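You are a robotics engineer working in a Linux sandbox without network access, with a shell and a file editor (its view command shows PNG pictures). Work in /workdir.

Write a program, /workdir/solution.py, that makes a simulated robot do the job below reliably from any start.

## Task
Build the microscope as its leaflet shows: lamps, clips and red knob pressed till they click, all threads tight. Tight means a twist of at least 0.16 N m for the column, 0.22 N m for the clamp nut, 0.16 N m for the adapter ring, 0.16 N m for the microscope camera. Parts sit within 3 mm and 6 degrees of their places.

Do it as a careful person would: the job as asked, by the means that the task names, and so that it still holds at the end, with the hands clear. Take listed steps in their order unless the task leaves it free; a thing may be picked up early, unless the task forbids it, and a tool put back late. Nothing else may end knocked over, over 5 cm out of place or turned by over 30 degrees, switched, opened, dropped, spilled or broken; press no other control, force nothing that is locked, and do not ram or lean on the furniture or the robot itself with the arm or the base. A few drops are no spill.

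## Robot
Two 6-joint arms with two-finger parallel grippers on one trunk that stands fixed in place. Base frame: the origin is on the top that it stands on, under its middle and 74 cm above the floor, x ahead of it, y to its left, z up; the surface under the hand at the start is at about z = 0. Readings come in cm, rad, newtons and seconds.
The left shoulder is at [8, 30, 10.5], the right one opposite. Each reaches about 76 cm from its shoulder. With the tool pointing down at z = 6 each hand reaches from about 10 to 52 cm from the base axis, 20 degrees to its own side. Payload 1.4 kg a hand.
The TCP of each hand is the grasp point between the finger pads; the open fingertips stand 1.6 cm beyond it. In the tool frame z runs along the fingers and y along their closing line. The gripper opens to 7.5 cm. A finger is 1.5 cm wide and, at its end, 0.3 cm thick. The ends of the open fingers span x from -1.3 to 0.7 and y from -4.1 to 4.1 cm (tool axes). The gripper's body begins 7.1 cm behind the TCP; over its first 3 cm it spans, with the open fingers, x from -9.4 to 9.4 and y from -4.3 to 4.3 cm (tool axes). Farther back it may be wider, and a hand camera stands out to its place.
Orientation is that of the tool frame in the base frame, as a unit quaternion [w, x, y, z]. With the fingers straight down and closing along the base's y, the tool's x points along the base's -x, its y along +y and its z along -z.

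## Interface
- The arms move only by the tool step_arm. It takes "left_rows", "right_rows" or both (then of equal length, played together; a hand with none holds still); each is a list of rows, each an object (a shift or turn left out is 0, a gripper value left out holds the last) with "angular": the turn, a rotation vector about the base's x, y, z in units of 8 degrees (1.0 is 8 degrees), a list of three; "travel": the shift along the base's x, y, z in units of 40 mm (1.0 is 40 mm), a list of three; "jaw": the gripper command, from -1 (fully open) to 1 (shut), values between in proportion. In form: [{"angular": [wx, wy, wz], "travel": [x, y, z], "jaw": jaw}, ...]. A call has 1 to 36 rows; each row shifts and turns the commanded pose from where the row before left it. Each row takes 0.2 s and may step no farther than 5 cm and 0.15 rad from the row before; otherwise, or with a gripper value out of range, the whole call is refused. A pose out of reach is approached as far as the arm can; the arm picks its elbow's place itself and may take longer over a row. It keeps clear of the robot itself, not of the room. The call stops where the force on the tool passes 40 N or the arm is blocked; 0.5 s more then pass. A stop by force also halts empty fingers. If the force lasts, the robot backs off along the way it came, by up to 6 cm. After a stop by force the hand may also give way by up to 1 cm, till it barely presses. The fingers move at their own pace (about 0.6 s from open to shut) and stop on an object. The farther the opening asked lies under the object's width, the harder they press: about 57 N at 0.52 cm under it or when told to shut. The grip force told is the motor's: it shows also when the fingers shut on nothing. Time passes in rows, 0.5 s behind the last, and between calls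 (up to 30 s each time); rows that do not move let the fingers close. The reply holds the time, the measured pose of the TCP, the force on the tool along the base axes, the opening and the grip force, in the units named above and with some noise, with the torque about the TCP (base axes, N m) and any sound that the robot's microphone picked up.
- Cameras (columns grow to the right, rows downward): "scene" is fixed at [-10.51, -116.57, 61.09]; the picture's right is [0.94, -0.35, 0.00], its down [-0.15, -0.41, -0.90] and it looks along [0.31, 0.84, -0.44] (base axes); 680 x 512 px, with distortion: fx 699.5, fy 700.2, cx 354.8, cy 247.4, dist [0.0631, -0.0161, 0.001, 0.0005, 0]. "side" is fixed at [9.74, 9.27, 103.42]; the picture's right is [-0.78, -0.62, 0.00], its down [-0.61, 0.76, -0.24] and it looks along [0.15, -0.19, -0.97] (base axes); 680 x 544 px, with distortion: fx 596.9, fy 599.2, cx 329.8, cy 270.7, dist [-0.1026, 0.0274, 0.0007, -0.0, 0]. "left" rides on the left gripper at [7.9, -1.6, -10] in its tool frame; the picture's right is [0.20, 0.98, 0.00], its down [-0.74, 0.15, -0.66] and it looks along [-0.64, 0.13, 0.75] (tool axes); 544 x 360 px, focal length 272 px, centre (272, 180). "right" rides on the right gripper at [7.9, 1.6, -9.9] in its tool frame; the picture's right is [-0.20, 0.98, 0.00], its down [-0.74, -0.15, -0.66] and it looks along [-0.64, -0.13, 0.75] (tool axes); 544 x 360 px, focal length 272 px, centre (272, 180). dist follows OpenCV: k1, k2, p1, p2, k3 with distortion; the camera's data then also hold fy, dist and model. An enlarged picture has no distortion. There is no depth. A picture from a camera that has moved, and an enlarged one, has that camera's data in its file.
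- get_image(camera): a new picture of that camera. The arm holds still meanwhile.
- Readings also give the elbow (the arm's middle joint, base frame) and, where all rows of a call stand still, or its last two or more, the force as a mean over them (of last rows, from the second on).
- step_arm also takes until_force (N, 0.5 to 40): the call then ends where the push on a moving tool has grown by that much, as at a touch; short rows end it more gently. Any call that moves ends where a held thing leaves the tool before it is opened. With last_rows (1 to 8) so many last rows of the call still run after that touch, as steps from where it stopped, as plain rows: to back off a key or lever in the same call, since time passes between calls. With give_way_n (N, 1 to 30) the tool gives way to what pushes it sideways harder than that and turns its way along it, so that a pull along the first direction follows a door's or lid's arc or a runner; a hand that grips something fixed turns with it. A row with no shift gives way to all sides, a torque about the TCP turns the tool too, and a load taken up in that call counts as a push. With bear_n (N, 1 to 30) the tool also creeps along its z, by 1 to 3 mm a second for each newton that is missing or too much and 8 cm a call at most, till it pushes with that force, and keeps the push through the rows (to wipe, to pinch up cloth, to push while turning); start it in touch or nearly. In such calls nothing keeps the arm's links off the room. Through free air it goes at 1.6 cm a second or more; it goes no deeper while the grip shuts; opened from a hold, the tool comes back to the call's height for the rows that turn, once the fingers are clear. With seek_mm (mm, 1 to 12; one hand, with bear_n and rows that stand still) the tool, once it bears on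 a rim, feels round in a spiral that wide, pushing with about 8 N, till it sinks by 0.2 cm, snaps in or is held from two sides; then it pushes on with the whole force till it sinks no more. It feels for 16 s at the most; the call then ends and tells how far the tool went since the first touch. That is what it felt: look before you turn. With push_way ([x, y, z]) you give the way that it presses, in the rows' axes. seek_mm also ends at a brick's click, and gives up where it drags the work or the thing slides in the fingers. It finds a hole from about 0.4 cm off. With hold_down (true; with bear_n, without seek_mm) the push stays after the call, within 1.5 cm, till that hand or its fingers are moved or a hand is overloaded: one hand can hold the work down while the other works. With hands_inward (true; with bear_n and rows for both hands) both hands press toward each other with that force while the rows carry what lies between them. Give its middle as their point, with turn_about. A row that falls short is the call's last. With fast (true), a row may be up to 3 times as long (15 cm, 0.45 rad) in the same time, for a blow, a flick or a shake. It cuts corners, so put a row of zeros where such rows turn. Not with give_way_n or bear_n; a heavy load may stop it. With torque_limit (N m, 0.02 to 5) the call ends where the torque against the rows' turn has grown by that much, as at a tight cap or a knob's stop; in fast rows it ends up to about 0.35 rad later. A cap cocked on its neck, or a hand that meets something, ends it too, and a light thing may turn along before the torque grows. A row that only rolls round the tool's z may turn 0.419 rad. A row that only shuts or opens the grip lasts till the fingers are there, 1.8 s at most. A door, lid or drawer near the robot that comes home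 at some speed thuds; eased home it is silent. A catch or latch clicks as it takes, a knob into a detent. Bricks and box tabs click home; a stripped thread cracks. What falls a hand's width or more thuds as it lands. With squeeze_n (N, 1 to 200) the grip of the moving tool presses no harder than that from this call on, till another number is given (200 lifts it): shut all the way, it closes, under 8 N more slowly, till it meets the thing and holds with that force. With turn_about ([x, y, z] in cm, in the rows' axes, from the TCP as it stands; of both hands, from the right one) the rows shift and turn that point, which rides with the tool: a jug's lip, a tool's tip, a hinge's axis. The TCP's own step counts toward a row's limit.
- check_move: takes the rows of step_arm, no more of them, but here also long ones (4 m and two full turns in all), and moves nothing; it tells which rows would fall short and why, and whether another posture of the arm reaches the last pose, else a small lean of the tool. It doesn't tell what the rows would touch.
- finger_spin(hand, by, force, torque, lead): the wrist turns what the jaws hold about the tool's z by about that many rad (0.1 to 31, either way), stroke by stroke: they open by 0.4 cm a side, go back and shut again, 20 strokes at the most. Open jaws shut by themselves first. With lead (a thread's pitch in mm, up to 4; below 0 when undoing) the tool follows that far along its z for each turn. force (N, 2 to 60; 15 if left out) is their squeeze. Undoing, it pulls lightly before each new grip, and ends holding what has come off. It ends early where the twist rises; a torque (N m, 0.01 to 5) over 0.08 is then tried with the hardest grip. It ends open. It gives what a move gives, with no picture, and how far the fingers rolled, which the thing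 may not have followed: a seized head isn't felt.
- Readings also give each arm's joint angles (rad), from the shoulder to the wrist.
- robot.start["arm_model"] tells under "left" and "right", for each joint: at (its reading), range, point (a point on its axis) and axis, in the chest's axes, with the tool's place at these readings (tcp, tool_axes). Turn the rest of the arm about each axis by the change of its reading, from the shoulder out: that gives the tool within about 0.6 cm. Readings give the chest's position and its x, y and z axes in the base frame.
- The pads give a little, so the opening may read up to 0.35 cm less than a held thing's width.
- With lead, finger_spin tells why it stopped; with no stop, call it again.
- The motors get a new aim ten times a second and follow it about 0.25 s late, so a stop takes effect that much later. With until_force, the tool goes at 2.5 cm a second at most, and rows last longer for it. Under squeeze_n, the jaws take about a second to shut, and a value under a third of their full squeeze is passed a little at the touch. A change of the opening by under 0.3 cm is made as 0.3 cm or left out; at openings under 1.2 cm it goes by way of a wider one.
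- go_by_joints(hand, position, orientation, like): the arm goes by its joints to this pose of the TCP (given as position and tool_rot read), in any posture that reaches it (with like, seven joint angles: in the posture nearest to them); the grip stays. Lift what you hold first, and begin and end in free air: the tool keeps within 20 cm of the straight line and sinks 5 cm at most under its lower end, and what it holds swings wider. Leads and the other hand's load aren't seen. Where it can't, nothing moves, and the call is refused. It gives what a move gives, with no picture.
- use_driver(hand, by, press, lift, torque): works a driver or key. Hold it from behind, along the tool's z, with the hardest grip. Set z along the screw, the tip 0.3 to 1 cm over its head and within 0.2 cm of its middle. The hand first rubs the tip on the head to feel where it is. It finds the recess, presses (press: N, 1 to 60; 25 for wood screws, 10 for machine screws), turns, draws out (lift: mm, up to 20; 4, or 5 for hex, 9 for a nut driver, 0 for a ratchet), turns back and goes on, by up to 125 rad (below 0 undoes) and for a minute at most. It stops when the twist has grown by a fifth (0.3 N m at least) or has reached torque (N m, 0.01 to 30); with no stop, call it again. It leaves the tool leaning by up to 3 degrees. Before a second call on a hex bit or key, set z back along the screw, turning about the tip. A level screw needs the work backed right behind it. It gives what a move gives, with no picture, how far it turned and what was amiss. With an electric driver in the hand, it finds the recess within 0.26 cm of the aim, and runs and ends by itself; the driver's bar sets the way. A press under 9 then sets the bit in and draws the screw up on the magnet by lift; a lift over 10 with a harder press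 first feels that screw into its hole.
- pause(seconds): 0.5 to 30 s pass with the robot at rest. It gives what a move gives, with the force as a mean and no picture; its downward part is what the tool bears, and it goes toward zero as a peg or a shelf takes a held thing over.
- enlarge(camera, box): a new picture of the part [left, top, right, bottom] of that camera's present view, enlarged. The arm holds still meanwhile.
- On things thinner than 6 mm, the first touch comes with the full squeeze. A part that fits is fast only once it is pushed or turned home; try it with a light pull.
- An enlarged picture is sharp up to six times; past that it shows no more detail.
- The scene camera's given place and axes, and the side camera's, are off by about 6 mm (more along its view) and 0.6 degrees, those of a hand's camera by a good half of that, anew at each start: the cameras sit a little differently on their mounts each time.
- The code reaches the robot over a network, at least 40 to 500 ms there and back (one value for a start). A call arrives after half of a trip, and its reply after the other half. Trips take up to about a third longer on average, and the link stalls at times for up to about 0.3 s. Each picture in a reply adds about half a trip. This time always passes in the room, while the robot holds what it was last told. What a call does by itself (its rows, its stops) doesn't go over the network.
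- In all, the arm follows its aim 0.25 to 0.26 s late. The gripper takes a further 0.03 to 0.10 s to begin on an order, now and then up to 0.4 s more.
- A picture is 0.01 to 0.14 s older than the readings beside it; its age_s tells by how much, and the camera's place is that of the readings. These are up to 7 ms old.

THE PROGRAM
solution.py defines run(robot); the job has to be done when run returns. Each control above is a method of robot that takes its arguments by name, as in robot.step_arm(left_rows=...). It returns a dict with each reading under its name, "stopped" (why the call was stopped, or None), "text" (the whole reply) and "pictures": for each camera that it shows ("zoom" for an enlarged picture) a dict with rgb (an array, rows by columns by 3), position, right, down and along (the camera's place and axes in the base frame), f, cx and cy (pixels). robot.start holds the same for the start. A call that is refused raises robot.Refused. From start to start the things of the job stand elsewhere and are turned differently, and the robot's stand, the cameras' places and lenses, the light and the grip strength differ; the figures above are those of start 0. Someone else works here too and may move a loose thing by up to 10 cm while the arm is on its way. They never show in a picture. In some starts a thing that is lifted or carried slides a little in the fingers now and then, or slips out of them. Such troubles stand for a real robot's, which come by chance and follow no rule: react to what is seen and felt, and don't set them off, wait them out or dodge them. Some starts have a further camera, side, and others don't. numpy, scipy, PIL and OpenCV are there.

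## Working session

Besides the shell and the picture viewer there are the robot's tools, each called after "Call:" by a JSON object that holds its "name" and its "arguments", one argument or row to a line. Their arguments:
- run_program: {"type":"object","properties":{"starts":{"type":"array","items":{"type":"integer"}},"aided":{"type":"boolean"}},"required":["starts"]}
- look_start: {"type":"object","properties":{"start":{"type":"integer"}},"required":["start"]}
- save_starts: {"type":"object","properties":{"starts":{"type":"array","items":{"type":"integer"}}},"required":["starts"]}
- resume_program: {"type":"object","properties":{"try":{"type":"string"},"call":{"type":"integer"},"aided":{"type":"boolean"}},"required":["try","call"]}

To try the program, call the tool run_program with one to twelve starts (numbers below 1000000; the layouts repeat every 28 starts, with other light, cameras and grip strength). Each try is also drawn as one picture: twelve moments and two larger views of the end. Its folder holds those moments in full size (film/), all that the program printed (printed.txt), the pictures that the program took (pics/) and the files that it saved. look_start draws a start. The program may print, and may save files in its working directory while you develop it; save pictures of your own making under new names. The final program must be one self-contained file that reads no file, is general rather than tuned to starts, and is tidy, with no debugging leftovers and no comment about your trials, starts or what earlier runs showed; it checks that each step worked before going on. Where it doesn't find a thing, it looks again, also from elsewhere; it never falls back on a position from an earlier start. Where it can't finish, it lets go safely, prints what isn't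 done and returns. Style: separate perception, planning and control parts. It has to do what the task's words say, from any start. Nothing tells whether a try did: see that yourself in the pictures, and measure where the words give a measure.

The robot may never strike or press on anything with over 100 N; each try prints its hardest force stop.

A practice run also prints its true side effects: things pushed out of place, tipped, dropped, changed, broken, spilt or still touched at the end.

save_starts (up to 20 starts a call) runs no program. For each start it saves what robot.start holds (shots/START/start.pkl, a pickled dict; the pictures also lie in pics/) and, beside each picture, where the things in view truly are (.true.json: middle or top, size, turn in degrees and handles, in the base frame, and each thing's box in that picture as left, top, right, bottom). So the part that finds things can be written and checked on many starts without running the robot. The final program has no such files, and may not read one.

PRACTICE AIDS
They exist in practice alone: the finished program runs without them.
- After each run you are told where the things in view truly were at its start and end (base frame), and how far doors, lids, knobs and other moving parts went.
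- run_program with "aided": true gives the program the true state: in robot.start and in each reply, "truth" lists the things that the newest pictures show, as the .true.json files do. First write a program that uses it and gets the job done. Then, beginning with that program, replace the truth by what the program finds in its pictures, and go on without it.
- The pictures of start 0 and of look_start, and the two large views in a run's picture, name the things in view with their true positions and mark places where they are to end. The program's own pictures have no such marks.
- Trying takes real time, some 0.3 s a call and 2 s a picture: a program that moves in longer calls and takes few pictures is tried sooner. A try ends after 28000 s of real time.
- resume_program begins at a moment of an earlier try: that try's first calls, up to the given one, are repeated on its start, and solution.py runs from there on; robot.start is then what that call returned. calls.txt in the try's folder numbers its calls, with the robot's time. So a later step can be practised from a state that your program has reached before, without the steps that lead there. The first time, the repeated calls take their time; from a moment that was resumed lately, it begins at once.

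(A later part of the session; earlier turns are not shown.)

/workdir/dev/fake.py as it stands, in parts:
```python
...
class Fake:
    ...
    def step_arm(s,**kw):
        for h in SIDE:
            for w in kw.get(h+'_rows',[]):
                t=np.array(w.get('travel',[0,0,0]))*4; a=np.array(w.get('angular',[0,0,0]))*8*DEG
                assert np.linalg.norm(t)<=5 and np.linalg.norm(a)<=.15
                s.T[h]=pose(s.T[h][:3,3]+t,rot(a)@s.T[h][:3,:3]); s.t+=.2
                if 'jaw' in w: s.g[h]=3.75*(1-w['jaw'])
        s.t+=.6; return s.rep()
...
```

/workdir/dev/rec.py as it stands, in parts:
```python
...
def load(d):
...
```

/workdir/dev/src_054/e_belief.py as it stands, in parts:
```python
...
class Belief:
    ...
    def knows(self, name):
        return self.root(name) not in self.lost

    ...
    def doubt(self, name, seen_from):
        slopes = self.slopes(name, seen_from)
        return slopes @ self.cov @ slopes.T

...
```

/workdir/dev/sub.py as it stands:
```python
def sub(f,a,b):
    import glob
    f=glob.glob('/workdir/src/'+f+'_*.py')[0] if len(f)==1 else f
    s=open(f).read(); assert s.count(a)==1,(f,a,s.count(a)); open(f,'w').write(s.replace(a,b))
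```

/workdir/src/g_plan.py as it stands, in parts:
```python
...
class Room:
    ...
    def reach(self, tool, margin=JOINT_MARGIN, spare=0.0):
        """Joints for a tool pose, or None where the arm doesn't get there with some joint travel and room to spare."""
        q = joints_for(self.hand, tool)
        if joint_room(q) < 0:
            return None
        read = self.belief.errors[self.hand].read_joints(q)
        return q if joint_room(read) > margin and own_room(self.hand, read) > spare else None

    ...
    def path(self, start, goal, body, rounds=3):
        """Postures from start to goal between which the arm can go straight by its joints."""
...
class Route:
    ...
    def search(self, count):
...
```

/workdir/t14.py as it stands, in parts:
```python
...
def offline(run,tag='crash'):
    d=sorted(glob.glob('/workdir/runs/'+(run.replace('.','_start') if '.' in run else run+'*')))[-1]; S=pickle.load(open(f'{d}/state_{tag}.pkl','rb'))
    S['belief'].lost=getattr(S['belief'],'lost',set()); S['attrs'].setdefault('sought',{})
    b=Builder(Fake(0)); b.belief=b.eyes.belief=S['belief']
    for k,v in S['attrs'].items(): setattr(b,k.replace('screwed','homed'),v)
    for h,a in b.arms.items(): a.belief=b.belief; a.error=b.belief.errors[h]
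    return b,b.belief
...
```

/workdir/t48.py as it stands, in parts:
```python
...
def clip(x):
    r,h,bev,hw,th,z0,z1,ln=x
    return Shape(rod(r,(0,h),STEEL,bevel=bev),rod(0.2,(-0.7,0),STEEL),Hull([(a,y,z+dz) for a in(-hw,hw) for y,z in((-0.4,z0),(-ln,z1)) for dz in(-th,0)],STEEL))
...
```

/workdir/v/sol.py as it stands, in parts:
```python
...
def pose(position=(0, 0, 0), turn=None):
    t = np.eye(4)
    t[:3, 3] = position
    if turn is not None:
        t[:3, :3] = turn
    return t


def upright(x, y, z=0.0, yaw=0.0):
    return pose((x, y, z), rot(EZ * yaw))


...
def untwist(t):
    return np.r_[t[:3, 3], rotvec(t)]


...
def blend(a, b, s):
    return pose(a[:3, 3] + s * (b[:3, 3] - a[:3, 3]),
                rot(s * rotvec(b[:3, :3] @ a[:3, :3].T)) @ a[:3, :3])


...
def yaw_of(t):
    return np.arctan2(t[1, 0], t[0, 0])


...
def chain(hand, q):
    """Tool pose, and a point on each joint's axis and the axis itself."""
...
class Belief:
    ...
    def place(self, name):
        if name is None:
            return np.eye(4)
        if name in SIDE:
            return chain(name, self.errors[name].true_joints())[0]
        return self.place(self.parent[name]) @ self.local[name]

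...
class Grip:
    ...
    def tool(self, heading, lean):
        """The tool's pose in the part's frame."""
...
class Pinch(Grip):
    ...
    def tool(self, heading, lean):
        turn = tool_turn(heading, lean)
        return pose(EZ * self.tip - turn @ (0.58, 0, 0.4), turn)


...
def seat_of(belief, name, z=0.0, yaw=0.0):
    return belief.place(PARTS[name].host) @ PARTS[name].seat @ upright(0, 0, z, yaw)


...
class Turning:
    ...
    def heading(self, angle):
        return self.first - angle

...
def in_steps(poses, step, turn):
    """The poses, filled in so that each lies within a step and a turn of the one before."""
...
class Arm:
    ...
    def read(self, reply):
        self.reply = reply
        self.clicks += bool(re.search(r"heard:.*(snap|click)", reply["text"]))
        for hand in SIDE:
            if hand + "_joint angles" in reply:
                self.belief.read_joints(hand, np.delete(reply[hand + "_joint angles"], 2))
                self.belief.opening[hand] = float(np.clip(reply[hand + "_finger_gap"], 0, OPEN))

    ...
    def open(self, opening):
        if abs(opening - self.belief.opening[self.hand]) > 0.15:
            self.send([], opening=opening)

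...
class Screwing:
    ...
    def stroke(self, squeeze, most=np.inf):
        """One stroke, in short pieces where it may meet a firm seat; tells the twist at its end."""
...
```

```bash
cd /workdir && cat > t61.py <<'EOF'
from t14 import *
import sys
for tag in sys.argv[2:]:
    b,B=offline(sys.argv[1],tag); print(tag)
    for n in ('base','focus arm','lens','adapter'):
        if B.knows(n): print('  ',n,untwist(B.local[n])*SHOW, np.sqrt(np.diag(B.doubt(n,B.parent[n]) if B.parent[n] else np.zeros((6,6))))*SHOW)
    for h in SIDE: print('  ',h,{k:(v*57.3 if np.size(v)>3 else v) for k,v in vars(B.errors[h]).items() if k not in('hand','q') and np.size(v)<13})
EOF
python t61.py 054.32 lens trouble855 | cut -c1-260; cat src/e_belief.py | sed -n 1,191p; python dev/ov.py 054.32 829 841 850 853
```

```text
lens
   base [ 37.23  -7.45  -0.12  -0.4    0.56 -83.01] [0. 0. 0. 0. 0. 0.]
   focus arm [ 0.01  7.47 15.29 -0.01 -0.    3.37] [0.02 0.02 0.03 0.15 0.17 0.41]
   lens [  0.   -10.    -3.01   0.     0.    12.16] [0.04 0.04 0.06 0.7  0.7  0.  ]
   adapter [23.92 33.04 -0.    0.    0.    0.  ] [0. 0. 0. 0. 0. 0.]
   left {'side_of_play': array([-57.3, -57.3,  57.3,  57.3, -57.3, -57.3])}
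   right {'side_of_play': array([ 57.3 , -57.3 , -57.3 ,  57.3 , -57.3 ,  35.41])}
trouble855
   base [ 37.3   -7.32  -0.12  -0.38   0.51 -82.72] [0. 0. 0. 0. 0. 0.]
   focus arm [ 0.03  7.49 15.27 -0.18 -0.98 -1.82] [0.02 0.02 0.02 0.26 0.34 0.89]
   lens [ -0.01 -10.08  -2.89  -0.23  -0.06  12.16] [0.02 0.01 0.01 0.11 0.14 0.  ]
   adapter [  0.03   0.01   8.87   0.47  -0.42 -84.15] [0.02 0.02 0.09 0.35 0.35 0.  ]
   left {'side_of_play': array([-57.3, -57.3,  57.3,  57.3,  57.3,  57.3])}
   right {'side_of_play': array([ 57.3, -57.3,  57.3, -57.3,  57.3, -57.3])}
from d_sight import *

# =====================================================================================
# Perception, part 2: one Kalman filter over the arms' errors and the places of things.
# =====================================================================================


def spread(shift, turn, about=(0, 0, 0)):
    """Covariance of a twist about a point, from standard deviations (cm, degrees), each one number or three."""
    root = carry(pose(about)) * np.r_[np.broadcast_to(shift, 3), np.broadcast_to(turn, 3) * DEG]
    return root @ root.T


class ArmError:
    """True joint angles less read ones: offsets, sag under weight, play, and a rest that drifts with posture."""

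    DRIFT = np.array([0.05, 0.05, 0.05, 0.08, 0.08, 0.08]) * DEG
    DOUBT = np.r_[np.array([1.2, 1.5, 1.5, 2.0, 2.0, 2.0, 0.1, 0.15, 0.5, 0.5, 0.1, 0.05, 0.05]) * DEG, DRIFT]
    FREE_JOINTS = [0, 4, 5]

    def __init__(self, hand):
        self.hand, self.q, self.side_of_play = hand, None, np.zeros(6)
        self.x = np.zeros(len(self.DOUBT))

    def terms(self, q):
        eye = np.eye(6)
        return np.c_[eye, np.diag(gravity_torques(self.hand, q))[:, 1:5],
                     np.diag(-self.side_of_play)[:, self.FREE_JOINTS], eye]

    def true_joints(self, q=None):
        q = self.q if q is None else q
        return q + self.terms(q) @ self.x

    def read_joints(self, true):
        q = true - self.terms(true) @ self.x
        return true - self.terms(q) @ self.x

    def slopes(self):
        _, points, axes = chain(self.hand, self.true_joints())
        return np.c_[np.cross(points, axes), axes].T @ self.terms(self.q)


class Belief:
    """Frames hang on each other, on the table (None) or on a wrist (the hand's name)."""

    def __init__(self):
        self.cov, self.slots = np.zeros((0, 0)), {}
        self.local, self.parent, self.lost = {}, {}, set()
        self.errors = {hand: ArmError(hand) for hand in SIDE}
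        self.opening = dict.fromkeys(SIDE, OPEN)
        for hand in SIDE:
            self.renew(hand, np.diag(ArmError.DOUBT ** 2))
            self.put(hand + " fingers", np.eye(4), spread(0.04, 0.1), hand)
            self.put(hand + " eye", CAMERA_MOUNT[hand], spread((0.19, 0.19, 0.42), 0.25), hand)
        for name in ON_TABLE:
            self.put(name, np.eye(4), spread(1, 1))
            self.forget(name)
        for name, local in ON_TRAY.items():
            self.put(name, local, spread((0.15, 0.15, 0.03), 2.5 if "lamp" in name else (0.5, 0.5, 2.5)), "tray")

    def renew(self, name, cov):
        if name not in self.slots:
            self.slots[name] = slice(len(self.cov), len(self.cov) + len(cov))
            self.cov = np.pad(self.cov, (0, len(cov)))
        slot = self.slots[name]
        self.cov[slot], self.cov[:, slot] = 0, 0
        self.cov[slot, slot] = cov

    def put(self, name, local, doubt, parent=None):
        """Set a frame afresh on its parent."""
        self.renew(name, doubt)
        self.local[name], self.parent[name] = local, parent
        self.lost.discard(name)

    def hang(self, name, parent):
        """Hang a frame on another parent where it is."""
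        change = self.slopes(name, parent)
        self.local[name], self.parent[name] = inv(self.place(parent)) @ self.place(name), parent
        slot = self.slots[name]
        self.cov[slot] = change @ self.cov
        self.cov[:, slot] = self.cov @ change.T

    def loosen(self, name, doubt):
        self.cov[self.slots[name], self.slots[name]] += doubt

    def forget(self, name):
        self.local[name], self.parent[name] = self.place(name), None
        self.lost.add(name)

    def knows(self, name):
        return self.root(name) not in self.lost

    def names(self):
        return [name for name in self.local if kind(name) in SHAPES and self.knows(name)]

    def riders(self, name):
        """The things that hang on a thing, also by way of others."""
        children = [child for child, parent in self.parent.items() if parent == name and kind(child) in SHAPES]
        return children + [rider for child in children for rider in self.riders(child)]

    def with_fittings(self, name):
        """The shape of a thing together with the low things on it."""
        fittings = [(shape_of(rider), self.local[rider]) for rider in self.riders(name) if self.parent[rider] == name]
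        return Shape(*shape_of(name).solids, *[solid.moved(local) for shape, local in fittings for solid in shape.solids
                                               if apply(local, shape.skin(1.0))[:, 2].max() < 7.8])

    def lineage(self, name):
        """A frame and all that it hangs on, down to a thing on the table or a hand."""
        return [name] if name in SIDE or self.parent[name] is None else [name, *self.lineage(self.parent[name])]

    def root(self, name):
        return self.lineage(name)[-1]

    def clashing(self, shape, place):
        """The known things that a shape would run into."""
        skin = apply(place, shape.skin(1.0))
        return [name for name in self.names() if shape_of(name).distance(self.place(name), skin, 0) < -0.25]

    def held(self, hand):
        return [name for name in self.names() if self.root(name) == hand]

    def things(self, leave_out=()):
        return [(shape_of(name), self.place(name)) for name in self.names() if name not in leave_out]

    def hand_things(self, hand, tool=None, opening=None):
        tool = self.place(hand + " fingers") if tool is None else tool
        opening = round(self.opening[hand] if opening is None else opening, 1)
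        return [(fingers_shape(opening), tool), (palm_shape(opening), tool)]

    def arm_things(self, hand, q=None, opening=None):
        q = self.errors[hand].true_joints() if q is None else q
        tool = chain(hand, q)[0]
        return [*self.hand_things(hand, tool, opening), (camera_shape(hand), tool), *link_things(hand, q)]

    def place(self, name):
        if name is None:
            return np.eye(4)
        if name in SIDE:
            return chain(name, self.errors[name].true_joints())[0]
        return self.place(self.parent[name]) @ self.local[name]

    def world_slopes(self, name):
        slopes = np.zeros((6, len(self.cov)))
        while name is not None and name not in SIDE:
            slopes[:, self.slots[name]] = carry(self.place(name))
            name = self.parent[name]
        if name is not None:
            slopes[:, self.slots[name]] = self.errors[name].slopes()
        return slopes

    def slopes(self, name, seen_from):
        """How the state moves a frame against another one, as a twist of the first."""
        return carry(inv(self.place(name))) @ (self.world_slopes(name) - self.world_slopes(seen_from))

    def doubt(self, name, seen_from):
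        slopes = self.slopes(name, seen_from)
        return slopes @ self.cov @ slopes.T

    def read_joints(self, hand, q):
        error = self.errors[hand]
        if error.q is not None and np.abs(q - error.q).max() < 0.0015:
            return
        if error.q is not None:
            error.side_of_play = np.clip(error.side_of_play + (q - error.q) / (0.15 * DEG), -1, 1)
            kept = np.exp(-np.abs(q - error.q) / 0.25 - np.abs(q - error.q).max() / 0.6)
            rows = np.arange(self.slots[hand].stop - 6, self.slots[hand].stop)
            error.x[-6:] *= kept
            self.cov[rows] *= kept[:, None]
            self.cov[:, rows] *= kept
            self.cov[rows, rows] += (1 - kept ** 2) * ArmError.DRIFT ** 2 + (q != error.q) * 0.0003 ** 2
        error.q = q

    def shift(self, x):
        for name, slot in self.slots.items():
            if name in SIDE:
                self.errors[name].x += x[slot]
            else:
                self.local[name] = self.local[name] @ twist(x[slot])

    def fuse(self, name, seen_from, relative, information, pull=np.zeros(6)):
        """Take in a measurement of a frame's place in another frame."""
        total = np.zeros(len(self.cov))
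        for _ in range(3):
            slopes = self.slopes(name, seen_from)
            miss = untwist(inv(self.place(name)) @ self.place(seen_from) @ relative) + slopes @ total
            gain = self.cov @ slopes.T @ np.linalg.inv(np.eye(6) + information @ slopes @ self.cov @ slopes.T)
            step = gain @ (information @ miss + pull) - total
            self.shift(step)
            total += step
        self.cov = self.cov - gain @ information @ slopes @ self.cov
        self.cov = (self.cov + self.cov.T) / 2
```

View /workdir/v/a.png

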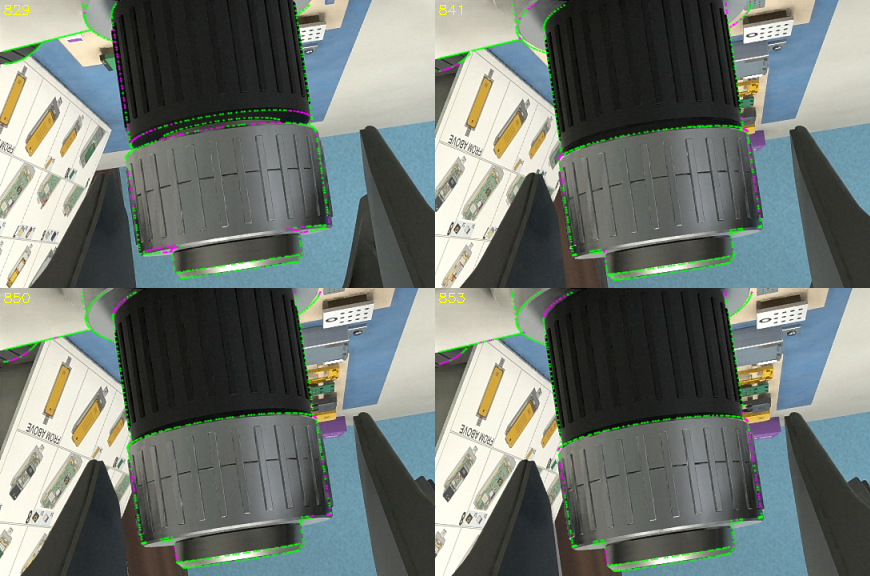

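```bash
cd /workdir && cat > e8.py <<'EOF'
import sys; sys.path.insert(0,'dev')
from sub import sub
sub('h','''        self.first, angles = 0.0, np.arange(0, 360, 6) * DEG
''','''        self.first, self.facing, angles = 0.0, yaw_of(seat_of(self.belief, name)), np.arange(0, 360, 6) * DEG
''')
sub('h','''    def tool(self, angle, height=0.0):
        """The tool's pose at an angle along the stroke."""
        return seat_of(self.belief, self.name, height) @ self.grip.tool(self.heading(angle), self.lean)
''','''    def tool(self, angle, height=0.0):
        """The tool's pose at an angle along the stroke, which keeps its headings when the seat swings."""
        seat = seat_of(self.belief, self.name, height)
        return seat @ upright(0, 0, 0, self.facing - yaw_of(seat)) @ self.grip.tool(self.heading(angle), self.lean)
''')
sub('l','''        yaw = yaw_of(inv(PARTS[self.name].seat) @ self.belief.local[self.name])
''','''        yaw = yaw_of(self.belief.place(self.name)) - self.turning.facing
''')
sub('i','''                self.aim = blend(asked, last, min(1, (float(short[3]) + 20 * float(short[4])) / (distance + 20 * angle + 1e-6)))
                return short[2]
        return None
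''','''                self.aim = blend(asked, last, min(1, (float(short[3]) + 20 * float(short[4])) / (distance + 20 * angle + 1e-6)))
                if "at its end" in short[2]:
                    self.leave_limits()
                return short[2]
        return None

    def leave_limits(self):
        """An aim beyond a joint's end holds the arm fast, unless a single row turns the hand all the way back."""
        here, inside = self.reading, chain(self.hand, np.clip(self.error.q, JOINT_LOW + 0.1, JOINT_HIGH - 0.1))[0]
        self.aim = in_steps([here, pose(here[:3, 3], inside[:3, :3])], 1, 0.145)[1]
        self.read(self.robot.step_arm(**{self.hand + "_rows": [row(here, self.aim)]}))
''')
EOF
python e8.py; grep -n "MAST\b" src/*.py | head; grep -n "def link_things" -A16 src/*.py; grep -n "def skeleton" -A14 src/*.py;  grep -n "^MAST" -A4 src/*.py; cat > t62.py <<'EOF'
import sys,pickle,glob; sys.path[:0]=['dev','src']
from m_build import *
from rec import load
out=[]
for d in sorted(glob.glob('runs/046_*')+glob.glob('runs/05[0-4]_*')):
    try: R=list(load(d))
    except Exception as e: continue
    for n,name,kw,r in R:
        if name=='step_arm':
            for h in SIDE:
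                if h+'_rows' in kw:
                    m=re.search(r"out of reach.*?row (\d+): (.*?); short by ([\d.]+) cm",r['text'])
                    out.append((d[5:],n,h,np.delete(r[h+'_joint angles'],2),r[h+'_finger_gap'],m[2] if m else '',np.delete(r[OTHER[h]+'_joint angles'],2) if OTHER[h]+'_joint angles' in r else None))
pickle.dump(out,open('v/moves.pkl','wb'))
for o in out:
    if o[5] and 'at its end' not in o[5]: print(o[0],o[1],o[2],o[3],chain(o[2],o[3])[0][:3,3].round(1),o[5][19:])
EOF
python t62.py | cut -c1-170
```

```text
src/c_kit.py:157:MAST = Shape(rod(5.0, (0, 8), BLACK), rod(2.8, (8, 60), BLACK))
src/f_find.py:141:        return [*belief.hand_things(hand), *own_arm, *belief.arm_things(OTHER[hand]), (MAST, np.eye(4))]
src/g_plan.py:25:    others = Shape(box((13, 60), (37, 62), (0, 3.5), BLACK), box((50.5, 60), (14, 37), (0, 5), BLACK), *MAST.solids,
src/c_kit.py:194:def link_things(hand, q):
src/c_kit.py-195-    """The links of an arm as (shape, place) pairs."""
src/c_kit.py-196-    points = skeleton(hand, q)[1]
src/c_kit.py-197-    return [(link_shape(round(np.linalg.norm(b - a))), frame_along(a, b)) for a, b in zip(points, points[1:])]
src/c_kit.py:188:def skeleton(hand, q):
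src/c_kit.py-189-    """The tool's pose, and points along the arm: foot, shoulder, elbow, wrist, knuckle and the end of its motor."""
src/c_kit.py-190-    tool, points, axes = chain(hand, q)
src/c_kit.py-191-    return tool, np.vstack([points[:5], points[4] + 6.2 * SIDE[hand] * axes[4]])
src/c_kit.py-192-
src/c_kit.py-193-
src/c_kit.py-194-def link_things(hand, q):
src/c_kit.py-195-    """The links of an arm as (shape, place) pairs."""
src/c_kit.py-196-    points = skeleton(hand, q)[1]
src/c_kit.py-197-    return [(link_shape(round(np.linalg.norm(b - a))), frame_along(a, b)) for a, b in zip(points, points[1:])]
src/c_kit.py:157:MAST = Shape(rod(5.0, (0, 8), BLACK), rod(2.8, (8, 60), BLACK))
src/c_kit.py-158-
src/c_kit.py-159-
src/c_kit.py-160-def camera_stalk(hand):
src/c_kit.py-161-    return np.array([(-1.6, -0.5 * SIDE[hand], -13.0), (8.9, -1.8 * SIDE[hand], -11.1)])
046_start12 774 left [ 0.733  0.283  1.381  0.466  1.386 -0.063] [42.9 -7.  23.2] that pose from this posture
053_start23 919 right [ 1.388  0.613  1.321  0.518  1.442 -0.162] [14.4 23.5  7.7] the other arm
053_start24 802 right [ 1.4    0.778  1.084  0.639  1.506 -0.068] [14.8 25.9  6.1] the other arm
053_start24 808 right [1.447 0.73  1.108 0.546 1.869 0.335] [16.7 27.2  9.4] the other arm
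053_start24 810 right [1.449 0.733 1.108 0.546 1.869 0.337] [16.5 27.2  9.2] the other arm
053_start25 265 right [ 0.351 -0.367  2.512  0.407  1.792  0.286] [ 31.4 -23.3   4.7] the robot's body
053_start28 521 left [ 1.058 -0.86   2.787  0.424  2.211  0.562] [22.9 16.4  6.6] the robot's body
053_start43 708 left [ 0.819  0.288  1.347  0.529  1.347 -0.101] [38.8 -9.9 23.3] that pose from this posture
053_start55 779 left [ 0.387  0.176  2.391  1.143  1.791 -0.358] [16.2 31.4  1.8] the robot's body
053_start55 788 right [1.415 0.873 0.986 0.447 1.667 0.049] [17.  31.3  6.9] the other arm
053_start55 798 right [ 1.332  1.004  0.829  0.62   1.258 -0.403] [17.2 30.5  3.2] the other arm
053_start55 803 right [1.442 0.974 0.815 0.677 1.963 0.326] [18.8 29.2  5.1] the robot's body
054_start39 870 right [ 1.379  0.49   1.517  0.51   1.316 -0.335] [12.7 19.4  7.1] the robot's body
054_start39 879 right [ 1.319  0.339  1.965 -0.113  1.155 -0.258] [12.8 19.2  6.6] the robot's body
054_start39 888 right [ 1.309  0.33   2.026 -0.206  1.133 -0.243] [12.8 18.9  6.3] the robot's body
054_start39 896 right [ 1.379  0.497  1.491  0.534  1.314 -0.33 ] [12.7 19.5  7.4] the robot's body
```

```bash
cd /workdir && wc -l src/*.py
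```

```text
   192 src/a_geometry.py
   236 src/b_solids.py
   197 src/c_kit.py
   188 src/d_sight.py
   191 src/e_belief.py
   259 src/f_find.py
   254 src/g_plan.py
   447 src/h_grasp.py
   191 src/i_control.py
   255 src/j_crew.py
   399 src/k_job.py
   194 src/l_screw.py
   230 src/m_build.py
  3233 total
```

```bash
cd /workdir && cat src/g_plan.py
```

```text
from f_find import *

# =====================================================================================
# Planning, part 1: clearance, paths and viewpoints.  Joints and poses are the true ones.
# =====================================================================================

JOINT_LEVER = np.array([42.0, 42.0, 34.0, 22.0, 18.0, 10.0])
JOINT_MARGIN = 0.05
RANDOM = np.random.default_rng(0)


class Trouble(Exception):
    """A step that did not come off."""


class NoWay(Trouble):
    """A move that can't be planned."""


@lru_cache(2)
def keep_out(hand):
    """Points that fence off the robot's mast, the other arm's foot, the leaflets at the back and the bench to the left."""
    up, along = np.mgrid[0:30:0.9, -34:60:0.9].reshape(2, -1)
    leaflets = np.c_[np.where(along < 34, 51.0, 47.0) + 0.6 * up, along, up][(along < 15) | (along > 34)]
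    others = Shape(box((13, 60), (37, 62), (0, 3.5), BLACK), box((50.5, 60), (14, 37), (0, 5), BLACK), *MAST.solids,
                   rod(7.0, (0, 17), BLACK, arm_foot(OTHER[hand])[:2]))
    return np.vstack([leaflets, others.skin(0.9)])


class Body:
    """Balls that stand for a hand and what it holds, bunched for a quick first test."""

    def __init__(self, points, radii):
        self.points, self.radii = points, np.broadcast_to(radii, len(points))
        self.bunch = np.unique(np.floor(points / 4), axis=0, return_inverse=True)[1].ravel()
        members = [self.bunch == i for i in range(self.bunch.max() + 1)]
        self.middles = np.array([points[m].mean(0) for m in members])
        self.reaches = np.array([(np.linalg.norm(points[m] - middle, axis=1) + self.radii[m]).max()
                                 for m, middle in zip(members, self.middles)])

    def holding(self, shape, place):
        skin = apply(place, shape.skin(0.5))
        return Body(np.vstack([self.points, skin]), np.r_[self.radii, np.full(len(skin), 0.05)])


@lru_cache(64)
def hand_body(hand, opening):
    fingers = fingers_shape(opening)
    tips, roots = fingers.skin(0.4), fingers.skin(0.9)
    groups = [(tips[tips[:, 2] > -1.0], 0.03), (roots[roots[:, 2] <= -1.0], 0.15),
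              (palm_shape(opening).skin(1.3), 0.3), (camera_shape(hand).skin(1.0), 0.2)]
    return Body(np.vstack([p for p, _ in groups]), np.concatenate([np.full(len(p), r) for p, r in groups]))


def segment_distance(points, a, b):
    s = np.clip((points - a) @ (b - a) / ((b - a) @ (b - a)), 0, 1)
    return np.linalg.norm(points - a - s[:, None] * (b - a), axis=1)


@lru_cache(2)
def hand_outline(hand):
    """Points on an open hand, and how much nearer than its fingers each may come to the robot's body."""
    groups = [(fingers_shape(OPEN).skin(1.6), 0.0), (palm_shape(OPEN).skin(2.0), 0.7), (camera_shape(hand).skin(1.6), 1.0)]
    return np.vstack([p for p, _ in groups]), np.concatenate([np.full(len(p), slack) for p, slack in groups])


def knuckle_out(hand, q):
    """How far out the wrist is from the arm's first axis, near which the arm's postures are ill defined."""
    _, joints, axes = chain(hand, q)
    return (joints[4] - joints[0]) @ np.cross(axes[1], EZ)


def own_room(hand, q):
    """How far a hand is from the zones round its arm's foot, shoulder and upper arm that the robot refuses to enter."""
    if q[2] + 0.3 * q[3] < 2.3:
        return np.inf
    (tool, joints, _), (points, slack) = chain(hand, q), hand_outline(hand)
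    points = apply(tool, points)
    foot = np.linalg.norm(np.maximum(np.abs(points - joints[0]) - (3.2, 8.1, 5.7), 0), axis=1) - 1.8
    shoulder = np.linalg.norm(points - joints[0] - 10.1 * EZ, axis=1) - 7.4
    zones = np.min([foot, shoulder, segment_distance(points, joints[1], joints[2]) - 4.5], axis=0)
    return min((zones + slack).min(), knuckle_out(hand, q) - 7.3)


class Room:
    """All that one arm has to keep clear of; on its ways it also keeps above some level."""

    def __init__(self, belief, hand, leave_out=(), extra=(), other_arm=True, swept=(), apart=1.5, level=0.0):
        self.belief, self.hand, self.level = belief, hand, level
        things = belief.things([*leave_out, *belief.held(hand)])
        points = [keep_out(hand), *[apply(place, shape.skin(0.3 if shape.reach < 11 else 0.4)) for shape, place in things],
                  *[apply(place, shape.skin(0.9)) for shape, place in extra]]
        self.trees = [(cKDTree(np.vstack(points), balanced_tree=False, compact_nodes=False), 0.0)]
        if other_arm:
            points = [apply(place, shape.skin(1.3)) for shape, place in [*belief.arm_things(OTHER[hand]), *swept]]
            self.trees.append((cKDTree(np.vstack(points), balanced_tree=False, compact_nodes=False), apart))

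    def body(self, opening=None):
        """The hand as it is now, with what it holds."""
        belief = self.belief
        body = hand_body(self.hand, round(belief.opening[self.hand] if opening is None else opening, 1))
        for name in belief.held(self.hand):
            body = body.holding(shape_of(name), inv(belief.place(self.hand)) @ belief.place(name))
        return body

    def reach(self, tool, margin=JOINT_MARGIN, spare=0.0):
        """Joints for a tool pose, or None where the arm doesn't get there with some joint travel and room to spare."""
        q = joints_for(self.hand, tool)
        if joint_room(q) < 0:
            return None
        read = self.belief.errors[self.hand].read_joints(q)
        return q if joint_room(read) > margin and own_room(self.hand, read) > spare else None

    def clearance(self, q, body, limit=3.0):
        tool, joints = skeleton(self.hand, q)
        middles, points = apply(tool, body.middles), apply(tool, body.points)
        own = np.minimum(segment_distance(middles, joints[0], joints[1]) - 4.6,
                         segment_distance(middles, joints[1], joints[2]) - 3.8) - 0.6 * body.reaches
        links = np.vstack([np.linspace(joints[1], joints[2], 8)[2:], np.linspace(joints[2], joints[3], 9)[1:],
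                           np.linspace(joints[4], joints[5], 3)])
        lens = apply(tool, camera_stalk(self.hand)[1:])
        least = min(limit, own.min(), own_room(self.hand, q) + 0.8, segment_distance(lens, joints[2], joints[3])[0] - 4.6,
                    (points[:, 2] - body.radii).min() + 0.15, links[:, 2].min() - LINK_RADIUS)
        for tree, apart in self.trees:
            def distances(spots, radii):
                return tree.query(spots, distance_upper_bound=max(least + apart, 0) + np.max(radii))[0] - radii - apart

            near = (distances(middles, body.reaches) < least)[body.bunch]
            least = min(least, distances(links, LINK_RADIUS).min())
            if near.any():
                least = min(least, distances(points[near], body.radii[near]).min())
        return least

    def headroom(self, q, body):
        return apply(chain(self.hand, q)[0], body.points)[:, 2].min() - self.level if self.level else 99.0

    def hides(self, eye, spot):
        """Whether something stands between an eye and the surroundings of a spot."""
        return self.trees[0][0].query(np.linspace(eye, spot + 3 * unit(eye - spot), 12), distance_upper_bound=1)[0].min() < 0.9

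    def sweep(self, a, b, body):
        """How far any point of the hand goes, about, between two postures."""
        corners = body.middles[thinned(len(body.middles), 12)]
        tracks = np.array([apply(chain(self.hand, q)[0], corners) for q in np.linspace(a, b, 3)])
        return np.linalg.norm(np.diff(tracks, axis=0), axis=2).sum(0).max() * 1.1 + 1e-3

    def path(self, start, goal, body, rounds=3):
        """Postures from start to goal between which the arm can go straight by its joints."""
        for wanted, count in ((2.2, 120), (1.6, 250), (1.0, 500))[:rounds]:
            route = Route(self, body, start, goal, wanted).search(count)
            if route:
                return route
        raise NoWay(f"no free path for the {self.hand} arm")


class Route:
    """A search from both ends for a way that keeps a wanted clearance, less only where the ends force it to."""

    def __init__(self, room, body, start, goal, wanted):
        self.room, self.body, self.start, self.goal, self.wanted = room, body, start, goal, wanted
        self.ends = [(q, room.clearance(q, body) - 0.15, room.headroom(q, body) - 1.0) for q in (start, goal)]

    def spare(self, q):
        need = min(self.wanted, *[clear + 0.08 * effort(q, end) for end, clear, _ in self.ends])
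        height = min(self.wanted, *[head + 0.1 * self.wanted * effort(q, end) for end, _, head in self.ends])
        return min(self.room.clearance(q, self.body, self.wanted + 2.5) - need, self.room.headroom(q, self.body) - height)

    def advance(self, a, b):
        """b if the arm gets there from a, or else a posture on the way there."""
        length, s, safe = self.room.sweep(a, b, self.body), 0.0, 0.0
        while s < 1:
            spare = self.spare(a + s * (b - a))
            if spare < 0:
                return a + 0.7 * safe * (b - a)
            s, safe = s + (spare + 0.25 * self.wanted) / length, s
        return b

    def waypoints(self, count, trees):
        """Postures to route through: the ends raised or drawn back, and random ones round the direct way or those reached."""
        tools = [chain(self.room.hand, q)[0] for q in (self.start, self.goal)]
        for far, back, tool in product((2.5, 6), (False, True), tools):
            yield self.room.reach(shifted(tool, far * (-tool[:3, 2] if back else EZ)))
        for i in range(count):
            s, wide = np.clip(RANDOM.uniform(-0.3, 1.3), 0, 1), RANDOM.uniform(0.1, 1.3)
            middle = self.start + s * (self.goal - self.start) - wide * np.array([0, 0.25, 0.1, 0.1, 0, 0])
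            if i > 60 and i % 2:
                tree = min(trees, key=len)
                middle, wide = tree[RANDOM.integers(len(tree))][-1], 0.6 * wide
            yield np.clip(RANDOM.normal(middle, wide * np.array([0.2, 0.3, 0.3, 0.3, 0.25, 0.3])), JOINT_LOW + 0.12, JOINT_HIGH - 0.12)

    def is_open(self, q):
        return joint_room(q) > 0 and knuckle_out(self.room.hand, q) > 7 and self.spare(q) > 0.2

    def search(self, count):
        if self.advance(self.start, self.goal) is self.goal:
            return [self.start, self.goal]
        trees = [[self.start]], [[self.goal]]
        for target in filter(self.is_open, self.waypoints(count, trees)):
            branches = []
            for tree in trees:
                branch = min(tree, key=lambda way: effort(way[-1], target))
                branches.append(branch + [self.advance(branch[-1], target)])
                if effort(*branches[-1][-2:]) > 1:
                    tree.append(branches[-1])
            if all(branch[-1] is target for branch in branches):
                return self.shortened(branches[0] + branches[1][-2::-1])
        return None

    def shortened(self, way):
        for _ in range(12):
            i = 0
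            while i < len(way) - 2:
                j = next(j for j in range(len(way) - 1, i, -1) if j == i + 1 or self.advance(way[i], way[j]) is way[j])
                way, i = way[:i + 1] + way[j:], i + 1
            if len(way) > 2:
                k = RANDOM.integers(1, len(way) - 1)
                nearer = way[k] + 0.3 * (way[k - 1] + RANDOM.uniform() * (way[k + 1] - way[k - 1]) - way[k])
                if self.advance(way[k - 1], nearer) is nearer and self.advance(nearer, way[k + 1]) is way[k + 1]:
                    way = way[:k] + [nearer] + way[k + 1:]
        return way


def effort(a, b):
    return np.linalg.norm((a - b) * JOINT_LEVER)


def viewpoints(room, points, distance, dislike, things=()):
    """Unlike postures from which a hand's camera sees some points, the best first.

    dislike rates the directions from the points to the eye."""
    belief, hand, target = room.belief, room.hand, np.mean(points, axis=0)
    now, mount, body = belief.errors[hand].true_joints(), belief.local[hand + " eye"], room.body()
    options = []
    for heading in np.arange(0, 360, 15) * DEG:
        for lean in np.arange(-50, 71, 10) * DEG:
            turn = tool_turn(heading, lean)
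            for column in (0, -0.55, 0.55):
                ray = unit((column, -0.3, 1))
                way = -turn @ mount[:3, :3] @ ray
                rating = dislike(way)
                for far in (0.85, 1, 1.2, 1.5, 1.9) if rating < 9 else ():
                    q = joints_for(hand, pose(target - turn @ apply(mount, ray * far * distance), turn))
                    if joint_room(q) > 0.12:
                        options.append((rating + 2 * abs(far - 1) + abs(column) + effort(q, now) / 60, q))
    ready, given = [], []
    for cost, q in sorted(options, key=lambda option: option[0]) + [(np.inf, None)]:
        while ready and ready[0][0] <= cost:
            best = ready.pop(0)[1]
            if all(effort(best, old) > 22 for old in given):
                given.append(best)
                yield best
        if q is not None and knuckle_out(hand, q) > 8 and min(room.clearance(q, body), room.headroom(q, body)) > 2.0:
            hidden = 1 - share_seen(apply(chain(hand, q)[0], mount[:3, 3]), np.array(points), things)
            ready = sorted(ready + [(cost + 4 * hidden, q)], key=lambda option: option[0])
```

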